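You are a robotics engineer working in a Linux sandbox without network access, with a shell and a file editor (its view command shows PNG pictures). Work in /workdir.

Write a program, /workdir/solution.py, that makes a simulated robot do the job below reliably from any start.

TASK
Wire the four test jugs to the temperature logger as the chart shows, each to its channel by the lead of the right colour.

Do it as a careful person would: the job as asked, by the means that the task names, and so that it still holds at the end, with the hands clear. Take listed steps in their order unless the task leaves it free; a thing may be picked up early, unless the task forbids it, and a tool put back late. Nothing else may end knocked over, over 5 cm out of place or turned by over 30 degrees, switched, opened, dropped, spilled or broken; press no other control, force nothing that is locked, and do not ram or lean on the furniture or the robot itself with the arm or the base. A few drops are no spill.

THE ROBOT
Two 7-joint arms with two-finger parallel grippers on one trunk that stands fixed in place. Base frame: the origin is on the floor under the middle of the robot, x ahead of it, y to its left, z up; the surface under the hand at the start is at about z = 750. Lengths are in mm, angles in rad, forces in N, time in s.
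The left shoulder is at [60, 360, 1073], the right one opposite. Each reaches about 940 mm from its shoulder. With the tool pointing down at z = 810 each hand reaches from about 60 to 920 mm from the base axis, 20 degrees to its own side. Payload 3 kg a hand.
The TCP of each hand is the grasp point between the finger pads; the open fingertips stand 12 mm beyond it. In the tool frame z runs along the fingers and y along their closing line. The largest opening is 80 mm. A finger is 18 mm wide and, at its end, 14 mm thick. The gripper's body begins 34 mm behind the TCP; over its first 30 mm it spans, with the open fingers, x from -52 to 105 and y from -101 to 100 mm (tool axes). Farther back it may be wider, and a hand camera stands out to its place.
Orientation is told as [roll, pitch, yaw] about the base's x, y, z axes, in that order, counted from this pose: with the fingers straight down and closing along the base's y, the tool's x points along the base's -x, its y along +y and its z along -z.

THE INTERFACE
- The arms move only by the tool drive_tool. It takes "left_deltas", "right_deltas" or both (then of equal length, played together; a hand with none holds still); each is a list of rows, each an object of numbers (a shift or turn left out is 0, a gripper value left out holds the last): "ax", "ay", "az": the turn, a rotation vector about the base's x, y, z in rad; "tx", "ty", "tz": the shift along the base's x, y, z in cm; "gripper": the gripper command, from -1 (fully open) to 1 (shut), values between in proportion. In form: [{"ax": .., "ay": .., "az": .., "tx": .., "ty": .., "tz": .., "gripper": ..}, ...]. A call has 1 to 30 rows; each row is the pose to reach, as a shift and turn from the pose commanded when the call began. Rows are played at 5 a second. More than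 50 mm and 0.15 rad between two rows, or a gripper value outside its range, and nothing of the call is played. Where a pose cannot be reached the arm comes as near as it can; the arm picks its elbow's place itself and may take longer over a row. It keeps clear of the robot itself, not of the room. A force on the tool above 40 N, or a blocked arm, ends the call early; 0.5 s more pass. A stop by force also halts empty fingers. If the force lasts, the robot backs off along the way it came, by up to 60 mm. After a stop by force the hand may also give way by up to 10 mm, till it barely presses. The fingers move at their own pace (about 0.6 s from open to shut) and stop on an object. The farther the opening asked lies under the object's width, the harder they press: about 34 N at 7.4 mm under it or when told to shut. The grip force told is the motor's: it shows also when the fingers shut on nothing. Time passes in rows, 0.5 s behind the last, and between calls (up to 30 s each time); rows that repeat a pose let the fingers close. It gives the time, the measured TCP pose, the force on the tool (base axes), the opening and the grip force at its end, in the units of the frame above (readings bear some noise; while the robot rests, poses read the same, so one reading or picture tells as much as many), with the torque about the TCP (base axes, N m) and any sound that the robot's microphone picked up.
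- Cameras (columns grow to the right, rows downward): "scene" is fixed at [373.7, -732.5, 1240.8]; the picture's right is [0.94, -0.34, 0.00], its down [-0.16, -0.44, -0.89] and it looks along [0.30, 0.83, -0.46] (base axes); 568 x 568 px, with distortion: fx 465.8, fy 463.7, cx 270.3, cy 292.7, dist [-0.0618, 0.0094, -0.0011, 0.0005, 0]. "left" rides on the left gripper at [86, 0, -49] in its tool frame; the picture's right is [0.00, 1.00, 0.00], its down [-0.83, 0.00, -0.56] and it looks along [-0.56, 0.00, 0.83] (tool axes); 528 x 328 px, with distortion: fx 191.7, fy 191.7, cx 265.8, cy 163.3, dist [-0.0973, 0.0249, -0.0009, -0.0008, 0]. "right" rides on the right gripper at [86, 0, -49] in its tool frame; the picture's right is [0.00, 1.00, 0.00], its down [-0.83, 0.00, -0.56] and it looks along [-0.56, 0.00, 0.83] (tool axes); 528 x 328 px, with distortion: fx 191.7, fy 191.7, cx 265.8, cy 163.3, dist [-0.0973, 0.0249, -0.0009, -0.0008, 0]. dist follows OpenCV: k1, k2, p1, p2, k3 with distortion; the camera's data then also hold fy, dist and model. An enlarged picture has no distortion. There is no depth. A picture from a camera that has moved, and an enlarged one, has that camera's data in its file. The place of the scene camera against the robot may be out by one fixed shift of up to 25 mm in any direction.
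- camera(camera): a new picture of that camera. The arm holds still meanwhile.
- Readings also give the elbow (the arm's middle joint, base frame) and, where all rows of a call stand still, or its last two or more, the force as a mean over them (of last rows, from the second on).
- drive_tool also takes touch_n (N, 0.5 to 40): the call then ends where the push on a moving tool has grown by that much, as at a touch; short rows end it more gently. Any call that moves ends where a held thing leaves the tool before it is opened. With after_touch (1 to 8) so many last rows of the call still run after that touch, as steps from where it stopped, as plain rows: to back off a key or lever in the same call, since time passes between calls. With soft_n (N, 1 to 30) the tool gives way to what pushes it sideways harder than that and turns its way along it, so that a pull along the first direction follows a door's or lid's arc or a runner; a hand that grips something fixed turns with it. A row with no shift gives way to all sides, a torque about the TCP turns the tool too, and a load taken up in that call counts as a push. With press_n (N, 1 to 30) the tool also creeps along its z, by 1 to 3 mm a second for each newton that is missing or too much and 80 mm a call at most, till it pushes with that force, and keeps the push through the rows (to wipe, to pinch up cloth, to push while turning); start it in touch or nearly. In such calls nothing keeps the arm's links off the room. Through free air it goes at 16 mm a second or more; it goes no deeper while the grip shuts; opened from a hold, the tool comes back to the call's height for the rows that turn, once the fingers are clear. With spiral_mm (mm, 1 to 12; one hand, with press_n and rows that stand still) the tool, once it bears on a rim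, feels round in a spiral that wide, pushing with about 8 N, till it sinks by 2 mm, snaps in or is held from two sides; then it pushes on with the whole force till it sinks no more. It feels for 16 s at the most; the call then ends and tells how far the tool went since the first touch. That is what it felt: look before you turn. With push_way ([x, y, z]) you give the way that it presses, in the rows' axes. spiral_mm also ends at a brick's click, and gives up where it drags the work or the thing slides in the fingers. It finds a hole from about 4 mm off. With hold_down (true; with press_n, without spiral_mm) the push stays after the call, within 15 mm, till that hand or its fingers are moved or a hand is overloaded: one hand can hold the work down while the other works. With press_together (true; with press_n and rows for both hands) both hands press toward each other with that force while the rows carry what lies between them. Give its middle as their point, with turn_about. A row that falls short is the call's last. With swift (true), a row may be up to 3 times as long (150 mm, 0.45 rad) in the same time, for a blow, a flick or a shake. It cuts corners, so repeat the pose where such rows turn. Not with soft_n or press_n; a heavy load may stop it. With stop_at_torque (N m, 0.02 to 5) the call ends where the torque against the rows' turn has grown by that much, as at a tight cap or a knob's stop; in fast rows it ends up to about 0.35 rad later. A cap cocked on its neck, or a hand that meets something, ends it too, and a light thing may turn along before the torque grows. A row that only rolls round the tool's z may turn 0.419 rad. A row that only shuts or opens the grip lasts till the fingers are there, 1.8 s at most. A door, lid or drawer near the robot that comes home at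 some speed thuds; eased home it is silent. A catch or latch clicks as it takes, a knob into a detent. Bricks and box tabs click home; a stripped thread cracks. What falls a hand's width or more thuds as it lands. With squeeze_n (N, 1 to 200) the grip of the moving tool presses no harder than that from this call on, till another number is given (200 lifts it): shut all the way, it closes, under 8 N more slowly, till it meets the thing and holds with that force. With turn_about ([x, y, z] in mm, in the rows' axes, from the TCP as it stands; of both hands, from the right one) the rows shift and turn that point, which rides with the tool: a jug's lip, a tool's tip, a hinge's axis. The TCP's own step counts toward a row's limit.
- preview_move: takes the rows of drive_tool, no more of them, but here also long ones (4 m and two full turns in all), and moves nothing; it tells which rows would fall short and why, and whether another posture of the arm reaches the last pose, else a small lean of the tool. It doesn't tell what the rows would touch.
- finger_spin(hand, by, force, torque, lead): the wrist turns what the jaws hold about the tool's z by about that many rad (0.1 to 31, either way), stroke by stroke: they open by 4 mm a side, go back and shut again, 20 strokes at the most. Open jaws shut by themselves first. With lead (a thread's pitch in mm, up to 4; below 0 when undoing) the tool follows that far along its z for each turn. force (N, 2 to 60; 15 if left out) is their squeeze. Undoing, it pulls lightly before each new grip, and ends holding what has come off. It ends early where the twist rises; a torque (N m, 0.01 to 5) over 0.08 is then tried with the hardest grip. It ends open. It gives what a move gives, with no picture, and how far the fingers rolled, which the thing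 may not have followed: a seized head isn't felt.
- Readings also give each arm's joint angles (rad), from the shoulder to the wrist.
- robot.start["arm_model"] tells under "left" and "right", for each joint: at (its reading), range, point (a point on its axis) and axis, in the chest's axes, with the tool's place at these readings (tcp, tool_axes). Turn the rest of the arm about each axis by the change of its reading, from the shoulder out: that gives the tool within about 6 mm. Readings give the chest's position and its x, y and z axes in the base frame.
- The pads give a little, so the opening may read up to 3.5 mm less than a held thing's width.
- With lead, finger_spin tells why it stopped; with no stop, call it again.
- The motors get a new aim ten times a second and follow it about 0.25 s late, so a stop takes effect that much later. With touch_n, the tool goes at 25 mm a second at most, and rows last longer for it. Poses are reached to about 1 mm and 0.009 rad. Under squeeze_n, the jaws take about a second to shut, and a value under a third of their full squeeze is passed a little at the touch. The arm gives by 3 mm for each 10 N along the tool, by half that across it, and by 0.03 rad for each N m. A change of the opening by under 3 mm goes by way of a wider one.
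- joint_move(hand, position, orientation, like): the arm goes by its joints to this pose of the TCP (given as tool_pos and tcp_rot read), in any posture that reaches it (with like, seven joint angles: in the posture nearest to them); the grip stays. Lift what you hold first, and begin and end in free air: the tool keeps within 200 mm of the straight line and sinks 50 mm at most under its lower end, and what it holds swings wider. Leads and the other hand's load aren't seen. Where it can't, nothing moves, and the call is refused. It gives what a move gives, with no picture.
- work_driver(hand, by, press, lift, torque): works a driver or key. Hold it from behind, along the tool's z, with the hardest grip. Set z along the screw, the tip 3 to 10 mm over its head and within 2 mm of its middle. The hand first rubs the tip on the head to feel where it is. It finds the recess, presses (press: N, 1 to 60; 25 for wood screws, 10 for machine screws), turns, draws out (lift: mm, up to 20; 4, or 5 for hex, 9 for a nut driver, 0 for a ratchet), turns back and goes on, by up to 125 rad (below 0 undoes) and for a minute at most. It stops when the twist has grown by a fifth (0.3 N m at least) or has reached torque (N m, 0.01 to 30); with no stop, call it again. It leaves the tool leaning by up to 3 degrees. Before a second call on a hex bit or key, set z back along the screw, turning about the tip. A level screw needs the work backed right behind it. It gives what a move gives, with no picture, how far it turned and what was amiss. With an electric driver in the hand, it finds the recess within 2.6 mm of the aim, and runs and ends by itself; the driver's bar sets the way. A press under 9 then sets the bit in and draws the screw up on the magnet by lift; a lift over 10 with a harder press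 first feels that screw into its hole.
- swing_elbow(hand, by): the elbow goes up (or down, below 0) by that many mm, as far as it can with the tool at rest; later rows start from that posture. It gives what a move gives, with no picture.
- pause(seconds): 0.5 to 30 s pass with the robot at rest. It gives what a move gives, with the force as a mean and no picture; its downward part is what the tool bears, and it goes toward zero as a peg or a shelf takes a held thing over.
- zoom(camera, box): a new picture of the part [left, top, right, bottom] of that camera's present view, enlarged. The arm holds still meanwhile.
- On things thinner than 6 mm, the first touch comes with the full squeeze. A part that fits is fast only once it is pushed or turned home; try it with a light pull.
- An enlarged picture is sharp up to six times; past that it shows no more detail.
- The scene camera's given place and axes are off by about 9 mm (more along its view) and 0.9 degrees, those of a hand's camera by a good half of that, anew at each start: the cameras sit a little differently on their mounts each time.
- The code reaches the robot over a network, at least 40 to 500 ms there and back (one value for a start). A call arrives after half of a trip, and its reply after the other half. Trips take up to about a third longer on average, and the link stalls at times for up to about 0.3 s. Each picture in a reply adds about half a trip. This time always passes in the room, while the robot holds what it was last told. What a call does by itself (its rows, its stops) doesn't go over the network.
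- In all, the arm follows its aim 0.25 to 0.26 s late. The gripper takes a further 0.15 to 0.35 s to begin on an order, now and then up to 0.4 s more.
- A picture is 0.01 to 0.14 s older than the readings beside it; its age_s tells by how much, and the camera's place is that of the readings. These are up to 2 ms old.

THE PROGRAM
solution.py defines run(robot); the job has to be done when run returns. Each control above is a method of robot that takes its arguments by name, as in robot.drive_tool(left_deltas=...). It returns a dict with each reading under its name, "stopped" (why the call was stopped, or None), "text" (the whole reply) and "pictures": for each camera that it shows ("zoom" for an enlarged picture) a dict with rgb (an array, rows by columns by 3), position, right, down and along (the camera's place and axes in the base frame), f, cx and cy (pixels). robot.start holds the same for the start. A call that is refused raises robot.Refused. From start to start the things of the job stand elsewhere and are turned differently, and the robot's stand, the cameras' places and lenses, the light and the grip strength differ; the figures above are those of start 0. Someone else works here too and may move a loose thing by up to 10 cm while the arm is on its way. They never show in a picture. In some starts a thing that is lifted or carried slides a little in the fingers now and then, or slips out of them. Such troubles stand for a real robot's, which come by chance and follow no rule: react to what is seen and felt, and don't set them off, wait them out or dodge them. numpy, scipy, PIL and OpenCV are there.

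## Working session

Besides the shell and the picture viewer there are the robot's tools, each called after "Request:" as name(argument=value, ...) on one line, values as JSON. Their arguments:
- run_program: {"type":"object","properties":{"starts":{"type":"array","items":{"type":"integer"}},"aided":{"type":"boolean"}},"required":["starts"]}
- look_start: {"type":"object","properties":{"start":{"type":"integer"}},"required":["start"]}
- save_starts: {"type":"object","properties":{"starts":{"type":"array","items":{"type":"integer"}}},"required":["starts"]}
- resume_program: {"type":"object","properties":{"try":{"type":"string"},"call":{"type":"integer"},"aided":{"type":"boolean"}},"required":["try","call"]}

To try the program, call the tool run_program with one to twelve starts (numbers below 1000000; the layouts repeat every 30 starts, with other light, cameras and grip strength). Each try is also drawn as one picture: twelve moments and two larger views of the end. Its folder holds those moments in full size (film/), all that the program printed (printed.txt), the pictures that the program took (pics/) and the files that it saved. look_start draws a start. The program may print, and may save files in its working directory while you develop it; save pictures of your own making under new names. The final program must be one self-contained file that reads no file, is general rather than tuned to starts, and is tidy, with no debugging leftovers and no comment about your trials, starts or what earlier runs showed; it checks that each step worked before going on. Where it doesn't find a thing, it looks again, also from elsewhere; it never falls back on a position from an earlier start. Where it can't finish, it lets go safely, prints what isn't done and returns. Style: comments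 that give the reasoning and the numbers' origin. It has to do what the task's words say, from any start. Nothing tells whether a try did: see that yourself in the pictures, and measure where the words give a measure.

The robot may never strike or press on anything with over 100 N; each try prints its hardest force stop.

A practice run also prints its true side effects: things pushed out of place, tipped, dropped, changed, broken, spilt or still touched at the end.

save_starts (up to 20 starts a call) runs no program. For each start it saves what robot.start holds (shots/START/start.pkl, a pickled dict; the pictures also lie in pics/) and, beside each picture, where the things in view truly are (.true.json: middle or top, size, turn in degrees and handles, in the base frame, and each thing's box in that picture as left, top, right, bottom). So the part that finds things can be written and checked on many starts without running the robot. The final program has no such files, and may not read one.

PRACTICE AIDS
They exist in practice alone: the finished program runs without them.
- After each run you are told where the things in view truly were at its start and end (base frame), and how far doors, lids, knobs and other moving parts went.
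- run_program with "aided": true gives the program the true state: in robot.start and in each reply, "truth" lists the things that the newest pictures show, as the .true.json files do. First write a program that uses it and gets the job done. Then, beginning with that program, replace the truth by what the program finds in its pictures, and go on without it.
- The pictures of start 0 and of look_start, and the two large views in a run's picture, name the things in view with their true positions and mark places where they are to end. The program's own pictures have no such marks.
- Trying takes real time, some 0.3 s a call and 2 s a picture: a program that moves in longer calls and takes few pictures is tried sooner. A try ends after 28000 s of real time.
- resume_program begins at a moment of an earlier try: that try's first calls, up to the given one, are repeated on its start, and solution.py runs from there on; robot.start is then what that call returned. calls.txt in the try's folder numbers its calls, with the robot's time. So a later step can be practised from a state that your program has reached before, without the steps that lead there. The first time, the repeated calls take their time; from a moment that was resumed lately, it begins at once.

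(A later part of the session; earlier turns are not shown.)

Request:
run_program(starts=[600,601,602,603,604,605,606,607,608,609,610,611])

```text
start 600: the program ran to its end; ended at 751 s after 517 calls; force stops 0; side effects: none; picture: runs/023_start600/film.png
truly, at the start (base frame, mm): yellow lead middle [616.0, 52.0, 753.0]; yellow plug middle [651.0, 327.0, 757.0], turned 173.0 degrees; yellow plug middle [579.0, -223.0, 757.0], turned 172.0 degrees; white lead middle [682.0, 16.0, 753.0]; white plug middle [689.0, 293.0, 757.0], turned -175.0 degrees; white plug middle [675.0, -261.0, 757.0], turned 176.0 degrees; red lead middle [506.0, -26.0, 753.0]; red plug middle [500.0, 251.0, 757.0], turned -178.0 degrees; red plug middle [510.0, -302.0, 757.0], turned -180.0 degrees; blue lead middle [575.0, -42.0, 753.0]; blue plug middle [600.0, 234.0, 757.0], turned 175.0 degrees; blue plug middle [548.0, -317.0, 757.0], turned 174.0 degrees
truly, at the end (base frame, mm): yellow lead middle [631.0, 121.0, 833.0]; yellow plug middle [737.0, 250.0, 967.0], turned 91.0 degrees; yellow plug middle [737.0, -25.0, 793.0], turned -121.0 degrees; white lead middle [611.0, 77.0, 832.0]; white plug middle [737.0, 135.0, 967.0], turned 90.0 degrees; white plug middle [737.0, 25.0, 793.0], turned -105.0 degrees; red lead middle [615.0, -210.0, 829.0]; red plug middle [737.0, -125.0, 793.0], turned 100.0 degrees; red plug middle [737.0, -235.0, 967.0], turned -92.0 degrees; blue lead middle [620.0, -224.0, 842.0]; blue plug middle [737.0, -75.0, 793.0], turned 92.0 degrees; blue plug middle [737.0, -350.0, 967.0], turned -92.0 degrees; large steel spring middle [605.0, -620.0, 766.0], turned -90.0 degrees; white pump bellows middle [595.0,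 -700.0, 770.0], turned -90.0 degrees; marker pen middle [975.0, -490.0, 759.0], turned -70.0 degrees
The yellow lead is in channel 2.
The yellow lead is in jug A.
The white lead is in channel 1.
The white lead is in jug B.
The red lead is in channel 4.
The red lead is in jug C.
The blue lead is in channel 3.
The blue lead is in jug D.

start 601: the program ran to its end; ended at 826 s after 518 calls; force stops 0; side effects: none; picture: runs/023_start601/film.png
truly, at the start (base frame, mm): yellow lead middle [502.0, -121.0, 753.0]; yellow plug middle [518.0, 155.0, 757.0], turned 177.0 degrees; white lead middle [618.0, 109.0, 753.0]; white plug middle [604.0, 385.0, 757.0], turned -171.0 degrees; white plug middle [631.0, -168.0, 757.0], turned -179.0 degrees; red lead middle [483.0, -20.0, 753.0]; red plug middle [463.0, 257.0, 757.0], turned -175.0 degrees; red plug middle [505.0, -296.0, 757.0], turned -172.0 degrees; blue lead middle [562.0, 33.0, 753.0]; blue plug middle [558.0, 310.0, 757.0], turned -179.0 degrees; blue plug middle [564.0, -244.0, 757.0], turned 180.0 degrees; large steel spring middle [555.0, -570.0, 766.0], turned -90.0 degrees
truly, at the end (base frame, mm): yellow lead middle [587.0, 136.0, 850.0]; yellow plug middle [687.0, 300.0, 967.0], turned -91.0 degrees; yellow plug middle [687.0, 25.0, 793.0], turned 92.0 degrees; white lead middle [570.0, 120.0, 835.0]; white plug middle [687.0, 185.0, 967.0], turned 88.0 degrees; white plug middle [687.0, 75.0, 793.0], turned 91.0 degrees; red lead middle [578.0, -105.0, 834.0]; red plug middle [687.0, -75.0, 793.0], turned 89.0 degrees; red plug middle [687.0, -185.0, 967.0], turned -98.0 degrees; blue lead middle [576.0, -152.0, 845.0]; blue plug middle [687.0, -25.0, 793.0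], turned 91.0 degrees; blue plug middle [687.0, -300.0, 967.0], turned -90.0 degrees; large steel spring middle [555.0, -570.0, 766.0], turned -90.0 degrees; white pump bellows middle [545.0, -650.0, 770.0], turned -90.0 degrees; marker pen middle [925.0, -440.0, 759.0], turned -70.0 degrees
The yellow lead is in channel 2.
The yellow lead is in jug A.
The white lead is in channel 1.
The white lead is in jug B.
The red lead is in channel 4.
The red lead is in jug C.
The blue lead is in channel 3.
The blue lead is in jug D.

start 602: the program ran to its end; ended at 802 s after 525 calls; force stops 0; side effects: none; picture: runs/023_start602/film.png
truly, at the start (base frame, mm): yellow lead middle [566.0, -69.0, 753.0]; yellow plug middle [568.0, 208.0, 757.0], turned -180.0 degrees; yellow plug middle [563.0, -346.0, 757.0], turned 179.0 degrees; white lead middle [651.0, 18.0, 753.0]; white plug middle [654.0, 295.0, 757.0], turned -175.0 degrees; white plug middle [647.0, -259.0, 757.0], turned 177.0 degrees; red lead middle [536.0, 66.0, 753.0]; red plug middle [552.0, 343.0, 757.0], turned 177.0 degrees; red plug middle [518.0, -210.0, 757.0], turned 176.0 degrees; blue lead middle [604.0, 32.0, 753.0]; blue plug middle [598.0, 309.0, 757.0], turned -178.0 degrees; blue plug middle [607.0, -245.0, 757.0], turned -180.0 degrees; large steel spring middle [605.0, -570.0, 766.0], turned -90.0 degrees
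truly, at the end (base frame, mm): yellow lead middle [627.0, 136.0, 862.0]; yellow plug middle [737.0, 300.0, 967.0], turned 91.0 degrees; yellow plug middle [737.0, 25.0, 793.0], turned -90.0 degrees; white lead middle [614.0, 127.0, 831.0]; white plug middle [737.0, 185.0, 967.0], turned 90.0 degrees; white plug middle [737.0, 75.0, 793.0], turned -92.0 degrees; red lead middle [616.0, -86.0, 852.0]; red plug middle [737.0, -75.0, 793.0], turned 98.0 degrees; red plug middle [737.0, -185.0, 967.0], turned -92.0 degrees; blue lead middle [627.0, -169.0, 836.0]; blue plug middle [737.0, -25.0, 793.0], turned 92.0 degrees; blue plug middle [737.0, -300.0, 967.0], turned -91.0 degrees; large steel spring middle [605.0, -570.0, 766.0], turned -90.0 degrees; white pump bellows middle [595.0, -650.0, 770.0], turned -90.0 degrees; marker pen middle [975.0, -440.0, 759.0], turned -70.0 degrees
The yellow lead is in channel 2.
The yellow lead is in jug A.
The white lead is in channel 1.
The white lead is in jug B.
The red lead is in channel 4.
The red lead is in jug C.
The blue lead is in channel 3.
The blue lead is in jug D.

start 603: the program ran to its end; ended at 813 s after 569 calls; force stops 0; side effects: none; picture: runs/023_start603/film.png
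truly, at the start (base frame, mm): yellow lead middle [575.0, -144.0, 753.0]; yellow plug middle [580.0, 133.0, 757.0], turned 180.0 degrees; yellow plug middle [568.0, -420.0, 757.0], turned 178.0 degrees; white lead middle [559.0, 22.0, 753.0]; white plug middle [555.0, 299.0, 757.0], turned -173.0 degrees; white plug middle [563.0, -255.0, 757.0], turned 179.0 degrees; red lead middle [410.0, -101.0, 753.0]; red plug middle [404.0, 176.0, 757.0], turned -178.0 degrees; red plug middle [413.0, -377.0, 757.0], turned -180.0 degrees; blue lead middle [521.0, 0.0, 753.0]; blue plug middle [514.0, 277.0, 757.0], turned -178.0 degrees; blue plug middle [525.0, -277.0, 757.0], turned -180.0 degrees
truly, at the end (base frame, mm): yellow lead middle [525.0, 125.0, 840.0]; yellow plug middle [637.0, 250.0, 967.0], turned 90.0 degrees; yellow plug middle [637.0, -25.0, 793.0], turned -95.0 degrees; white lead middle [518.0, 66.0, 832.0]; white plug middle [637.0, 135.0, 967.0], turned 89.0 degrees; white plug middle [637.0, 25.0, 793.0], turned -91.0 degrees; red lead middle [515.0, -211.0, 829.0]; red plug middle [637.0, -125.0, 793.0], turned 102.0 degrees; red plug middle [637.0, -235.0, 967.0], turned -95.0 degrees; blue lead middle [520.0, -225.0, 841.0]; blue plug middle [637.0, -75.0, 793.0], turned 92.0 degrees; blue plug middle [637.0, -350.0, 967.0], turned -93.0 degrees; large steel spring middle [505.0, -620.0, 766.0], turned -90.0 degrees; white pump bellows middle [495.0, -700.0, 770.0], turned -90.0 degrees; marker pen middle [875.0, -490.0, 759.0], turned -70.0 degrees
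The white plug for channel 1: row 1 steps farther than a row can; nothing moved.
The yellow lead is in channel 2.
The yellow lead is in jug A.
The white lead is in channel 1.
The white lead is in jug B.
The red lead is in channel 4.
The red lead is in jug C.
The blue lead is in channel 3.
The blue lead is in jug D.

start 604: the program ran to its end; ended at 715 s after 478 calls; force stops 0; side effects: none; picture: runs/023_start604/film.png
truly, at the start (base frame, mm): yellow lead middle [607.0, -148.0, 753.0]; yellow plug middle [560.0, 125.0, 757.0], turned -170.0 degrees; yellow plug middle [652.0, -422.0, 757.0], turned -171.0 degrees; white lead middle [678.0, 54.0, 753.0]; white plug middle [687.0, 331.0, 757.0], turned -176.0 degrees; white plug middle [669.0, -223.0, 757.0], turned 176.0 degrees; red lead middle [516.0, -106.0, 753.0]; red plug middle [519.0, 171.0, 757.0], turned 180.0 degrees; red plug middle [511.0, -383.0, 757.0], turned 178.0 degrees; blue lead middle [575.0, 32.0, 754.0]; blue plug middle [578.0, 304.0, 757.0], turned -174.0 degrees; blue plug middle [470.0, -212.0, 757.0], turned 139.0 degrees; large steel spring middle [605.0, -620.0, 766.0], turned -90.0 degrees
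truly, at the end (base frame, mm): yellow lead middle [630.0, 128.0, 832.0]; yellow plug middle [737.0, 250.0, 967.0], turned -99.0 degrees; yellow plug middle [737.0, -25.0, 793.0], turned 92.0 degrees; white lead middle [610.0, 81.0, 832.0]; white plug middle [737.0, 135.0, 967.0], turned 91.0 degrees; white plug middle [737.0, 25.0, 793.0], turned 91.0 degrees; red lead middle [615.0, -210.0, 829.0]; red plug middle [737.0, -125.0, 793.0], turned -90.0 degrees; red plug middle [737.0, -235.0, 967.0], turned -93.0 degrees; blue lead middle [619.0, -225.0, 843.0]; blue plug middle [737.0, -75.0, 793.0], turned 91.0 degrees; blue plug middle [737.0, -350.0, 967.0], turned -98.0 degrees; large steel spring middle [605.0, -620.0, 766.0], turned -90.0 degrees; white pump bellows middle [595.0, -700.0, 770.0], turned -90.0 degrees; marker pen middle [975.0, -490.0, 759.0], turned -70.0 degrees
The yellow lead is in channel 2.
The yellow lead is in jug A.
The white lead is in channel 1.
The white lead is in jug B.
The red lead is in channel 4.
The red lead is in jug C.
The blue lead is in channel 3.
The blue lead is in jug D.

start 605: the program ran to its end; ended at 715 s after 453 calls; force stops 0; side effects: none; picture: runs/023_start605/film.png
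truly, at the start (base frame, mm): yellow lead middle [477.0, 76.0, 753.0]; yellow plug middle [479.0, 353.0, 757.0], turned -180.0 degrees; yellow plug middle [474.0, -201.0, 757.0], turned 179.0 degrees; white lead middle [566.0, 151.0, 753.0]; white plug middle [555.0, 427.0, 757.0], turned -172.0 degrees; white plug middle [576.0, -126.0, 757.0], turned -180.0 degrees; red lead middle [419.0, 138.0, 753.0]; red plug middle [408.0, -139.0, 757.0], turned 177.0 degrees; blue lead middle [531.0, 53.0, 753.0]; blue plug middle [528.0, 330.0, 757.0], turned -179.0 degrees; blue plug middle [532.0, -224.0, 757.0], turned 180.0 degrees; box of springs middle [1000.0, -230.0, 850.0], turned -96.0 degrees; marker pen middle [875.0, -340.0, 759.0], turned -70.0 degrees; box of bellows middle [995.0, -240.0, 785.0], turned -88.0 degrees
truly, at the end (base frame, mm): yellow lead middle [518.0, 274.0, 844.0]; yellow plug middle [637.0, 400.0, 967.0], turned 93.0 degrees; yellow plug middle [637.0, 125.0, 793.0], turned -95.0 degrees; white lead middle [512.0, 233.0, 829.0]; white plug middle [637.0, 285.0, 967.0], turned 90.0 degrees; white plug middle [637.0, 175.0, 793.0], turned 92.0 degrees; red lead middle [508.0, -57.0, 834.0]; red plug middle [637.0, 25.0, 793.0], turned 91.0 degrees; red plug middle [637.0, -85.0, 967.0], turned -91.0 degrees; blue lead middle [532.0, -65.0, 833.0]; blue plug middle [637.0, 75.0, 793.0], turned -93.0 degrees; blue plug middle [637.0, -200.0, 967.0], turned -91.0 degrees; large steel spring middle [505.0, -470.0, 766.0], turned -90.0 degrees; white pump bellows middle [495.0, -550.0, 770.0], turned -90.0 degrees; marker pen middle [875.0, -340.0, 759.0], turned -70.0 degrees
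The yellow lead is in channel 2.
The yellow lead is in jug A.
The white lead is in channel 1.
The white lead is in jug B.
The red lead is in channel 4.
The red lead is in jug C.
The blue lead is in channel 3.
The blue lead is in jug D.

start 606: the program ran to its end; ended at 762 s after 520 calls; force stops 0; side effects: none; picture: runs/023_start606/film.png
truly, at the start (base frame, mm): yellow lead middle [479.0, 89.0, 753.0]; yellow plug middle [480.0, 366.0, 757.0], turned -180.0 degrees; yellow plug middle [476.0, -188.0, 757.0], turned 179.0 degrees; white lead middle [539.0, -64.0, 753.0]; white plug middle [410.0, 166.0, 758.0], turned 64.0 degrees; white plug middle [563.0, -334.0, 758.0], turned 47.0 degrees; red lead middle [434.0, 105.0, 753.0]; red plug middle [442.0, 382.0, 758.0], turned -8.0 degrees; red plug middle [426.0, -171.0, 758.0], turned 11.0 degrees; blue lead middle [597.0, 60.0, 753.0]; blue plug middle [591.0, 336.0, 757.0], turned 2.0 degrees; blue plug middle [581.0, -214.0, 757.0], turned -12.0 degrees
truly, at the end (base frame, mm): yellow lead middle [518.0, 221.0, 845.0]; yellow plug middle [637.0, 350.0, 967.0], turned 92.0 degrees; yellow plug middle [637.0, 75.0, 793.0], turned -99.0 degrees; white lead middle [515.0, 180.0, 831.0]; white plug middle [637.0, 235.0, 967.0], turned 90.0 degrees; white plug middle [637.0, 125.0, 793.0], turned -94.0 degrees; red lead middle [515.0, -110.0, 829.0]; red plug middle [637.0, -25.0, 793.0], turned 93.0 degrees; red plug middle [637.0, -135.0, 967.0], turned -91.0 degrees; blue lead middle [519.0, -118.0, 842.0]; blue plug middle [637.0, 25.0, 793.0], turned -92.0 degrees; blue plug middle [637.0, -250.0, 967.0], turned -90.0 degrees; large steel spring middle [505.0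, -520.0, 766.0], turned -90.0 degrees; white pump bellows middle [495.0, -600.0, 770.0], turned -90.0 degrees; marker pen middle [875.0, -390.0, 759.0], turned -70.0 degrees
The yellow lead is in channel 2.
The yellow lead is in jug A.
The white lead is in channel 1.
The white lead is in jug B.
The red lead is in channel 4.
The red lead is in jug C.
The blue lead is in channel 3.
The blue lead is in jug D.

start 607: the program ran to its end; ended at 958 s after 522 calls; force stops 0; side effects: none; picture: runs/023_start607/film.png
truly, at the start (base frame, mm): yellow lead middle [622.0, -99.0, 755.0]; yellow plug middle [491.0, 132.0, 757.0], turned -130.0 degrees; yellow plug middle [668.0, -370.0, 757.0], turned -173.0 degrees; white lead middle [644.0, -103.0, 753.0]; white plug middle [667.0, 173.0, 757.0], turned -10.0 degrees; white plug middle [621.0, -378.0, 757.0], turned 12.0 degrees; red lead middle [554.0, 99.0, 754.0]; red plug middle [588.0, 373.0, 757.0], turned 177.0 degrees; red plug middle [513.0, -173.0, 757.0], turned 171.0 degrees; blue lead middle [556.0, 1.0, 757.0]; blue plug middle [537.0, 275.0, 757.0], turned -170.0 degrees; blue plug middle [578.0, -271.0, 757.0], turned -161.0 degrees
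truly, at the end (base frame, mm): yellow lead middle [628.0, 135.0, 859.0]; yellow plug middle [737.0, 300.0, 967.0], turned 90.0 degrees; yellow plug middle [737.0, 25.0, 793.0], turned -90.0 degrees; white lead middle [624.0, 97.0, 838.0]; white plug middle [737.0, 185.0, 967.0], turned 90.0 degrees; white plug middle [737.0, 75.0, 793.0], turned 91.0 degrees; red lead middle [630.0, -88.0, 838.0]; red plug middle [737.0, -75.0, 793.0], turned 90.0 degrees; red plug middle [737.0, -185.0, 967.0], turned -90.0 degrees; blue lead middle [614.0, -164.0, 855.0]; blue plug middle [737.0, -25.0, 793.0], turned 89.0 degrees; blue plug middle [737.0, -300.0, 967.0], turned -87.0 degrees; large steel spring middle [605.0, -570.0, 766.0], turned -90.0 degrees; white pump bellows middle [595.0, -650.0, 770.0], turned -90.0 degrees; marker pen middle [975.0, -440.0, 759.0], turned -70.0 degrees
The yellow lead is in channel 2.
The yellow lead is in jug A.
The white lead is in channel 1.
The white lead is in jug B.
The red lead is in channel 4.
The red lead is in jug C.
The blue lead is in channel 3.
The blue lead is in jug D.

start 608: the program ran to its end; ended at 667 s after 464 calls; force stops 0; side effects: none; picture: runs/023_start608/film.png
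truly, at the start (base frame, mm): yellow lead middle [461.0, -25.0, 753.0]; yellow plug middle [457.0, 252.0, 757.0], turned 176.0 degrees; yellow plug middle [463.0, -302.0, 757.0], turned 180.0 degrees; white lead middle [566.0, 68.0, 753.0]; white plug middle [574.0, 345.0, 757.0], turned -175.0 degrees; white plug middle [559.0, -208.0, 757.0], turned 176.0 degrees; red lead middle [443.0, 72.0, 753.0]; red plug middle [476.0, 347.0, 757.0], turned 176.0 degrees; red plug middle [410.0, -203.0, 757.0], turned 172.0 degrees; blue lead middle [509.0, -48.0, 753.0]; blue plug middle [518.0, 228.0, 757.0], turned 179.0 degrees; blue plug middle [499.0, -325.0, 757.0], turned 177.0 degrees
truly, at the end (base frame, mm): yellow lead middle [527.0, 140.0, 858.0]; yellow plug middle [637.0, 300.0, 967.0], turned 90.0 degrees; yellow plug middle [637.0, 25.0, 793.0], turned -90.0 degrees; white lead middle [526.0, 119.0, 830.0]; white plug middle [637.0, 185.0, 967.0], turned -93.0 degrees; white plug middle [637.0, 75.0, 793.0], turned -98.0 degrees; red lead middle [519.0, -85.0, 849.0]; red plug middle [637.0, -75.0, 793.0], turned 92.0 degrees; red plug middle [637.0, -185.0, 967.0], turned -94.0 degrees; blue lead middle [528.0, -169.0, 835.0]; blue plug middle [637.0, -25.0, 793.0], turned 92.0 degrees; blue plug middle [637.0, -300.0, 967.0], turned -90.0 degrees; large steel spring middle [505.0, -570.0, 766.0], turned -90.0 degrees; white pump bellows middle [495.0, -650.0, 770.0], turned -90.0 degrees; marker pen middle [875.0, -440.0, 759.0], turned -70.0 degrees
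The yellow lead is in channel 2.
The yellow lead is in jug A.
The white lead is in channel 1.
The white lead is in jug B.
The red lead is in channel 4.
The red lead is in jug C.
The blue lead is in channel 3.
The blue lead is in jug D.

start 609: the program ran to its end; ended at 671 s after 395 calls; force stops 0; side effects: none; picture: runs/023_start609/film.png
truly, at the start (base frame, mm): yellow lead middle [616.0, -161.0, 753.0]; yellow plug middle [565.0, 108.0, 757.0], turned -180.0 degrees; yellow plug middle [666.0, -430.0, 757.0], turned -170.0 degrees; white lead middle [671.0, 27.0, 753.0]; white plug middle [656.0, 304.0, 757.0], turned -171.0 degrees; white plug middle [685.0, -250.0, 757.0], turned -179.0 degrees; red lead middle [544.0, -129.0, 753.0]; red plug middle [510.0, 146.0, 757.0], turned -172.0 degrees; red plug middle [577.0, -404.0, 757.0], turned -174.0 degrees; blue lead middle [591.0, 1.0, 754.0]; blue plug middle [591.0, 273.0, 757.0], turned -173.0 degrees; blue plug middle [586.0, -264.0, 757.0], turned -161.0 degrees
truly, at the end (base frame, mm): yellow lead middle [629.0, 129.0, 833.0]; yellow plug middle [737.0, 250.0, 967.0], turned 97.0 degrees; yellow plug middle [737.0, -25.0, 793.0], turned -93.0 degrees; white lead middle [611.0, 83.0, 830.0]; white plug middle [737.0, 135.0, 967.0], turned 89.0 degrees; white plug middle [737.0, 25.0, 793.0], turned 90.0 degrees; red lead middle [617.0, -213.0, 828.0]; red plug middle [737.0, -125.0, 793.0], turned -91.0 degrees; red plug middle [737.0, -235.0, 967.0], turned 99.0 degrees; blue lead middle [624.0, -226.0, 836.0]; blue plug middle [737.0, -75.0, 793.0], turned 91.0 degrees; blue plug middle [737.0, -350.0, 967.0], turned -91.0 degrees; large steel spring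 middle [605.0, -620.0, 766.0], turned -90.0 degrees; white pump bellows middle [595.0, -700.0, 770.0], turned -90.0 degrees; marker pen middle [975.0, -490.0, 759.0], turned -70.0 degrees
The red plug for channel 4: the plug is no longer where it was seen.
The yellow lead is in channel 2.
The yellow lead is in jug A.
The white lead is in channel 1.
The white lead is in jug B.
The red lead is in channel 4.
The red lead is in jug C.
The blue lead is in channel 3.
The blue lead is in jug D.

start 610: the program ran to its end; ended at 652 s after 427 calls; force stops 0; side effects: none; picture: runs/023_start610/film.png
truly, at the start (base frame, mm): yellow lead middle [567.0, 66.0, 753.0]; yellow plug middle [570.0, 342.0, 757.0], turned 171.0 degrees; yellow plug middle [568.0, -209.0, 757.0], turned 179.0 degrees; white lead middle [681.0, 27.0, 753.0]; white plug middle [687.0, 304.0, 757.0], turned -3.0 degrees; white plug middle [675.0, -250.0, 757.0], turned -1.0 degrees; red lead middle [561.0, 185.0, 754.0]; red plug middle [624.0, 452.0, 757.0], turned 172.0 degrees; red plug middle [530.0, -83.0, 757.0], turned -170.0 degrees; blue lead middle [636.0, 66.0, 754.0]; blue plug middle [707.0, 331.0, 758.0], turned 23.0 degrees; blue plug middle [616.0, -208.0, 757.0], turned 1.0 degrees; large steel spring middle [605.0, -520.0, 766.0], turned -90.0 degrees
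truly, at the end (base frame, mm): yellow lead middle [628.0, 188.0, 856.0]; yellow plug middle [737.0, 350.0, 967.0], turned 90.0 degrees; yellow plug middle [737.0, 75.0, 793.0], turned 93.0 degrees; white lead middle [633.0, 159.0, 829.0]; white plug middle [737.0, 235.0, 967.0], turned -90.0 degrees; white plug middle [737.0, 125.0, 793.0], turned 92.0 degrees; red lead middle [617.0, -29.0, 860.0]; red plug middle [737.0, -25.0, 793.0], turned -94.0 degrees; red plug middle [737.0, -135.0, 967.0], turned -95.0 degrees; blue lead middle [630.0, -116.0, 835.0]; blue plug middle [737.0, 25.0, 793.0], turned -92.0 degrees; blue plug middle [737.0, -250.0, 967.0], turned -90.0 degrees; large steel spring middle [605.0, -520.0, 766.0], turned -90.0 degrees; white pump bellows middle [595.0, -600.0, 770.0], turned -90.0 degrees; marker pen middle [975.0, -390.0, 759.0], turned -70.0 degrees
The yellow lead is in channel 2.
The yellow lead is in jug A.
The white lead is in channel 1.
The white lead is in jug B.
The red lead is in channel 4.
The red lead is in jug C.
The blue lead is in channel 3.
The blue lead is in jug D.

start 611: the program ran to its end; ended at 724 s after 485 calls; force stops 0; side effects: none; picture: runs/023_start611/film.png
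truly, at the start (base frame, mm): yellow lead middle [563.0, -64.0, 753.0]; yellow plug middle [567.0, 213.0, 757.0], turned 180.0 degrees; yellow plug middle [557.0, -341.0, 757.0], turned 178.0 degrees; white lead middle [682.0, 12.0, 753.0]; white plug middle [693.0, 289.0, 757.0], turned -176.0 degrees; white plug middle [671.0, -265.0, 757.0], turned 176.0 degrees; red lead middle [506.0, -76.0, 753.0]; red plug middle [508.0, 201.0, 757.0], turned -180.0 degrees; red plug middle [502.0, -352.0, 757.0], turned 179.0 degrees; blue lead middle [646.0, -121.0, 753.0]; blue plug middle [616.0, 154.0, 757.0], turned -173.0 degrees; blue plug middle [673.0, -397.0, 757.0], turned -175.0 degrees
truly, at the end (base frame, mm): yellow lead middle [634.0, 86.0, 852.0]; yellow plug middle [737.0, 250.0, 967.0], turned 152.0 degrees; yellow plug middle [737.0, -25.0, 793.0], turned 91.0 degrees; white lead middle [615.0, 81.0, 828.0]; white plug middle [737.0, 135.0, 967.0], turned 90.0 degrees; white plug middle [737.0, 25.0, 793.0], turned 93.0 degrees; red lead middle [595.0, -198.0, 864.0]; red plug middle [737.0, -125.0, 793.0], turned 90.0 degrees; red plug middle [737.0, -235.0, 967.0], turned -91.0 degrees; blue lead middle [633.0, -186.0, 852.0]; blue plug middle [737.0, -75.0, 793.0], turned -112.0 degrees; blue plug middle [737.0, -350.0, 967.0], turned -99.0 degrees; large steel spring middle [605.0, -620.0, 766.0], turned -90.0 degrees; marker pen middle [975.0, -490.0, 759.0], turned -70.0 degrees; white pump bellows middle [595.0, -700.0, 770.0], turned -90.0 degrees
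The yellow lead is in channel 2.
The yellow lead is in jug A.
The white lead is in channel 1.
The white lead is in jug B.
The red lead is in channel 4.
The red lead is in jug C.
The blue lead is in channel 3.
The blue lead is in jug D.
```

```bash
cd /workdir && ls runs/023_start603 && grep -n -i "refus\|farther" runs/023_start603/calls.txt | head; head -c 1500 runs/023_start603/calls.txt; echo; cat src/10_base.py
```

```text
calls.txt
film
film.png
pics
printed.txt
solution.py
1 2.2 s drive_tool
2 2.4 s zoom
3 3.8 s drive_tool
4 6.2 s drive_tool
5 7.2 s swing_elbow
6 7.3 s zoom
7 9.2 s drive_tool
8 9.4 s zoom
9 11.2 s drive_tool
10 12.1 s swing_elbow
11 12.3 s zoom
12 14.1 s drive_tool
13 15.1 s swing_elbow
14 15.2 s zoom
15 17.3 s drive_tool
16 17.5 s zoom
17 19.2 s drive_tool
18 19.4 s zoom
19 21.2 s drive_tool
20 23.2 s swing_elbow
21 23.4 s zoom
22 25.6 s drive_tool
23 26.6 s swing_elbow
24 26.7 s zoom
25 28.8 s drive_tool
26 28.9 s zoom
27 30.9 s drive_tool
28 33.0 s drive_tool
29 33.2 s zoom
30 34.9 s drive_tool
31 35.1 s zoom
32 37.1 s drive_tool
33 38.5 s swing_elbow
34 38.7 s zoom
35 40.3 s drive_tool
36 41.3 s swing_elbow
37 41.4 s zoom
38 43.4 s drive_tool
39 44.4 s swing_elbow
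40 44.6 s zoom
41 46.2 s drive_tool
42 47.2 s swing_elbow
43 47.4 s zoom
44 49.0 s drive_tool
45 51.6 s swing_elbow
46 51.8 s zoom
47 54.0 s drive_tool
48 54.1 s zoom
49 56.2 s drive_tool
50 56.3 s zoom
51 58.3 s drive_tool
52 62.6 s drive_tool
53 62.7 s zoom
54 64.7 s drive_tool
55 66.6 s drive_tool
56 66.7 s zoom
57 68.7 s drive_tool
58 70.8 s drive_tool
59 71.0 s zoom
60 73.3 s drive_tool
61 73.5 s zoom
62 75.8 s drive_tool
63 76.2 s preview_move
64 76.3 s preview_move
65 76.5 s preview_move
66 76.7 s preview_move
67 76.8 s preview_move
68 77.0 s preview_move
69 77.2 s preview_move
70 77.3 s preview_move
71 77.5 s preview_move
72 77.7 s preview_move
73 77.8 s preview_move
74 78.0 s preview_move
75 78.2 s zoom
76 78.6 s zoom
77 83.9 s zoom
78 85.2 s preview_move
"""Wire the four test jugs to the temperature logger as the chart shows.

1. Survey: both hand cameras see the eight sockets from many poses. That places the sockets to
   under a millimetre and calibrates the cameras' mounts.
2. Read the chart, the jugs' letters and the channels' numbers.
3. For each socket, find its plug on the table, move it to a free place if the hand cannot take
   it where it lies, measure it in the fingers, and push it in until it is heard to snap.
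4. Look at all eight plugs once more, redo what is not home, and leave both hands clear.

Lengths are in mm and forces in N. Places are in the rig's frame: the origin is on the table under
the middle of the logger's front, x points into the logger, y to the left and z up.
"""
import collections
import contextlib
import itertools

import cv2
import numpy as np
from scipy import ndimage
from scipy.optimize import least_squares, linear_sum_assignment
from scipy.spatial.transform import Rotation

DEG = np.pi / 180
HANDS = ("left", "right")
SIDE = {"left": 1, "right": -1}
UP = np.array([0.0, 0.0, 1.0])

# The hand, from the robot's data sheet.
TOOL_AT_REST = np.diag([-1.0, 1.0, -1.0])
FULL_OPENING = 80.0
FINGER_TIP, FINGER_WIDTH, FINGER_THICKNESS = 12.0, 18.0, 14.0
ROW_MM, ROW_RAD = 45.0, 0.14      # a little under the limits of a row

# Sizes of the bolted-down rig, measured with the hand cameras. Where it stands is found anew.
CHANNEL_PITCH, CHANNEL_HEIGHT, CHANNEL_RING = 50.0, 43.0, 17.0
JUG_SOCKET_HEIGHT, JUG_HOLE = 217.0, 8.5
JUG_OFFSETS = (300.0, 185.0, -185.0, -300.0)
# Upright cylinders as (behind a jug's socket, outward from it, radius, height).
JUG_HOLDER, THUMBSCREW = (31, 0, 43, 238), (0, 44, 12, 72)


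class Trouble(Exception):
    """A step did not work; the message says what was seen or felt."""


def unit(v):
    return v / np.linalg.norm(v, axis=-1, keepdims=True)


def wrap(angle):
    return (angle + np.pi) % (2 * np.pi) - np.pi


def heading(yaw, pitch=0.0):
    return np.array([np.cos(yaw) * np.cos(pitch), np.sin(yaw) * np.cos(pitch), np.sin(pitch)])


def tool_axes(yaw, lean, roll=0.0):
    """Tool axes for a hand that faces along yaw, its fingertips swung ahead by lean."""
    return Rotation.from_euler("xyz", [roll, -lean, yaw]).as_matrix() @ TOOL_AT_REST


def pose(point, yaw=0.0, lean=0.0):
    """A pose is [x, y, z, yaw, lean, roll]. Its yaw is not wrapped: it says which way to turn."""
    return np.r_[point, yaw, lean, 0.0]


# ---------------------------------------------------------------------------- cameras and arms

class View:
    """An enlarged (so undistorted) picture together with its pinhole camera."""

    def __init__(self, rgb, place, axes, f, centre):
        self.rgb, self.place, self.axes, self.f, self.centre = rgb, place, axes, f, centre

    def remounted(self, error):
        """The same picture from a camera shifted and turned by error, in its own axes."""
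        return View(self.rgb, self.place + self.axes @ error[:3],
                    self.axes @ Rotation.from_rotvec(error[3:]).as_matrix(), self.f, self.centre)

    def project(self, points):
        local = (np.asarray(points, float) - self.place) @ self.axes
        return local[..., :2] / np.maximum(local[..., 2:], 1.0) * self.f + self.centre

    def rays(self, pixels):
        flat = (np.asarray(pixels, float) - self.centre) / self.f
        return unit(np.concatenate([flat, np.ones_like(flat[..., :1])], -1) @ self.axes.T)

    def on_plane(self, pixels, axis, value):
        """Where the pixels' rays meet the plane on which that coordinate has that value."""
        rays = self.rays(pixels)
        return self.place + rays * (value - self.place[axis]) / rays[..., axis:axis + 1]

    def shows(self, points):
        pixels = self.project(points)
        return np.all((pixels >= 0) & (pixels <= np.array(self.rgb.shape[1::-1]) - 1), -1)

    def sample(self, points):
        """The colours at a two-dimensional array of points."""
        pixels = self.project(points).astype(np.float32)
        return cv2.remap(self.rgb.astype(np.float32), pixels[..., 0], pixels[..., 1],
                         cv2.INTER_LINEAR, borderMode=cv2.BORDER_REPLICATE)


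class Link:
    """The robot, its newest readings, and the frame in which the program thinks."""

    def __init__(self, robot):
        self.robot = robot
        self.readings = robot.start
        # Until the rig is found, the origin is at table height under the robot's middle.
        self.origin, self.yaw = np.array([0.0, 0.0, 750.0]), 0.0

    @property
    def axes(self):
        return Rotation.from_euler("z", self.yaw).as_matrix()

    def from_base(self, point):
        return (np.asarray(point, float) - self.origin) @ self.axes

    def shift_frame(self, origin, yaw):
        self.origin = self.origin + self.axes @ origin
        self.yaw += yaw

    def call(self, control, **arguments):
        try:
            reply = getattr(self.robot, control)(**arguments)
        except self.robot.Refused as refusal:
            raise Trouble(str(refusal)) from refusal
        if "left_tool_pos" in reply:
            self.readings = reply
        dbg_call(self, control, arguments, reply)  # DEV
        return reply


class Arm:
    """One arm with its gripper and hand camera."""

    def __init__(self, link, name):
        self.link, self.name, self.side = link, name, SIDE[name]
        self.mount_error = np.zeros(6)
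        self.yaw = 0.0
        # Over the jugs on its own side: out of the other arm's way, and looking at the table.
        self.parking = pose([-90, self.side * 295, 280], 0, -18 * DEG)
        self.lens = link.robot.start["pictures"][name]
        axes = tool_axes(*self.pose[3:])
        self.camera_place = (link.from_base(self.lens["position"]) - self.pose[:3]) @ axes
        self.camera_axes = axes.T @ np.array([self.lens[k] for k in ("right", "down", "along")]).T

    def read(self, what):
        return self.link.readings[f"{self.name}_{what}"]

    @property
    def pose(self):
        roll, pitch, yaw = self.read("tcp_rot")
        yaw = self.yaw + wrap(yaw - self.link.yaw - self.yaw)
        return np.r_[self.link.from_base(self.read("tool_pos")), yaw, -pitch, roll]

    def rows(self, poses, openings=None):
        """Rows count from the measured pose, so that each call takes out the last one's error."""
        now, rows = self.pose, []
        for target, opening in zip(poses, np.broadcast_to(openings, len(poses))):
            shift = self.link.axes @ (target[:3] - now[:3]) / 10
            turn = Rotation.from_matrix(tool_axes(*target[3:]) @ tool_axes(*now[3:]).T)
            values = np.r_[shift, self.link.axes @ turn.as_rotvec()].tolist()
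            rows.append(dict(zip(("tx", "ty", "tz", "ax", "ay", "az"), values)))
            if opening is not None:
                rows[-1]["gripper"] = float(1 - 2 * opening / FULL_OPENING)
        return rows

    def steps(self, waypoints, row_mm=ROW_MM, row_rad=ROW_RAD):
        steps, last = [], self.pose
        for point in waypoints:
            gap = point - last
            count = max(np.linalg.norm(gap[:3]) / row_mm, np.linalg.norm(gap[3:]) / row_rad, 1)
            steps += list(np.linspace(last, point, int(np.ceil(count)) + 1)[1:])
            last = point
        return steps

    def drive(self, poses, openings=None, **options):
        rows = {f"{self.name}_deltas": self.rows(poses, openings)}
        self.yaw = (self.pose[3] + poses[-1][3]) / 2
        reply = self.link.call("drive_tool", **rows, **options)
        self.yaw = self.pose[3]
        return reply

    def move(self, *waypoints, opening=None, row_mm=ROW_MM):
        """Go through free air; raises Trouble if the arm is stopped or falls short."""
        steps = self.steps(waypoints, row_mm)
        per_call = int(3.0 / ROW_RAD)       # keeps a call's turn under half a circle
        for first in range(0, len(steps), per_call):
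            reply = self.drive(steps[first:first + per_call], opening)
            if reply["stopped"]:
                raise Trouble(reply["stopped"])
        miss = self.pose - waypoints[-1]
        if np.linalg.norm(miss[:3]) > 12 or np.linalg.norm(miss[3:]) > 4 * DEG:
            raise Trouble(f"the {self.name} arm fell short of a pose")

    def settle(self, target, within=0.6):
        """A move ends up to 3 mm off; short moves take that out."""
        for _ in range(3):
            if np.linalg.norm(self.pose[:3] - target[:3]) > within:
                self.move(target)

    def is_wound(self):
        return abs(self.read("joint angles")[2]) > 0.3

    def unwind(self):
        """Bring the elbow back over the line from shoulder to wrist, with the tool at rest.

        Rows let the elbow drift to one side; when the hand then rises, it swings out to the wall.
        """
        if self.is_wound():
            with contextlib.suppress(Trouble):      # refused when it is as high as it goes
                self.link.call("swing_elbow", hand=self.name, by=150)

    def reset_posture(self, point, lean):
        """Go by the joints to a point in free air, with the elbow up and no joint twisted."""
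        position = self.link.origin + self.link.axes @ point
        self.link.call("joint_move", hand=self.name, position=position.tolist(),
                       orientation=[0.0, -float(lean), 0.0], like=[0, 0, 0, 2.0, 0, 1.2, 0])
        self.yaw = 0.0

    def park(self):
        self.move(self.parking, opening=FULL_OPENING)
        self.unwind()
        if self.is_wound():     # an upright upper arm can be twisted without the elbow showing it
            self.reset_posture(self.parking[:3], self.parking[4])

    def is_parked(self):
        return np.linalg.norm((self.pose - self.parking)[:3]) < 15

    def reaches(self, *waypoints):
        rows = self.rows(self.steps(waypoints, 200, 0.7))
        reply = self.link.call("preview_move", **{f"{self.name}_deltas": rows})
        if reply.get(f"{self.name} hand would fall short"): dbg('preview', reply['text'][:300])  # DEV
        return not reply.get(f"{self.name} hand would fall short")

    def grip(self, opening, **options):
        self.drive([self.pose] * 2, opening, **options)
        return self.read("gripper_width")

    def look(self, points, margin=0.0):
        """An enlarged picture that takes in these points and margin mm around them."""
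        now, lens = self.pose, self.lens
        in_tool = (np.reshape(points, (-1, 3)) - now[:3]) @ tool_axes(*now[3:])
        local = (in_tool - self.camera_place) @ self.camera_axes - self.mount_error[:3]
        local = np.vstack([local + [margin, margin, 0], local - [margin, margin, 0]])
        flat = np.clip(local[:, :2] / np.maximum(local[:, 2:], 1.0), -1.6, 1.6)
        k1, k2 = lens.get("dist", (0, 0))[:2]
        r2 = np.sum(flat ** 2, 1, keepdims=True)
        pixels = flat * (1 + k1 * r2 + k2 * r2 ** 2) * lens["f"] + [lens["cx"], lens["cy"]]
        size = np.array(lens["rgb"].shape[1::-1])
        low = np.clip(pixels.min(0), 0, size - 40)
        high = np.clip(pixels.max(0), low + 40, size)
        box = [int(round(v)) for v in (*low, *high)]
        picture = self.link.call("zoom", camera=self.name, box=box)["pictures"]["zoom"]
        axes = self.link.axes.T @ np.array([picture[k] for k in ("right", "down", "along")]).T
        view = View(picture["rgb"], self.link.from_base(picture["position"]), axes, picture["f"],
                    np.array([picture["cx"], picture["cy"]]))
        dbg_view(self, view.remounted(self.mount_error))  # DEV
        return view.remounted(self.mount_error)
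```

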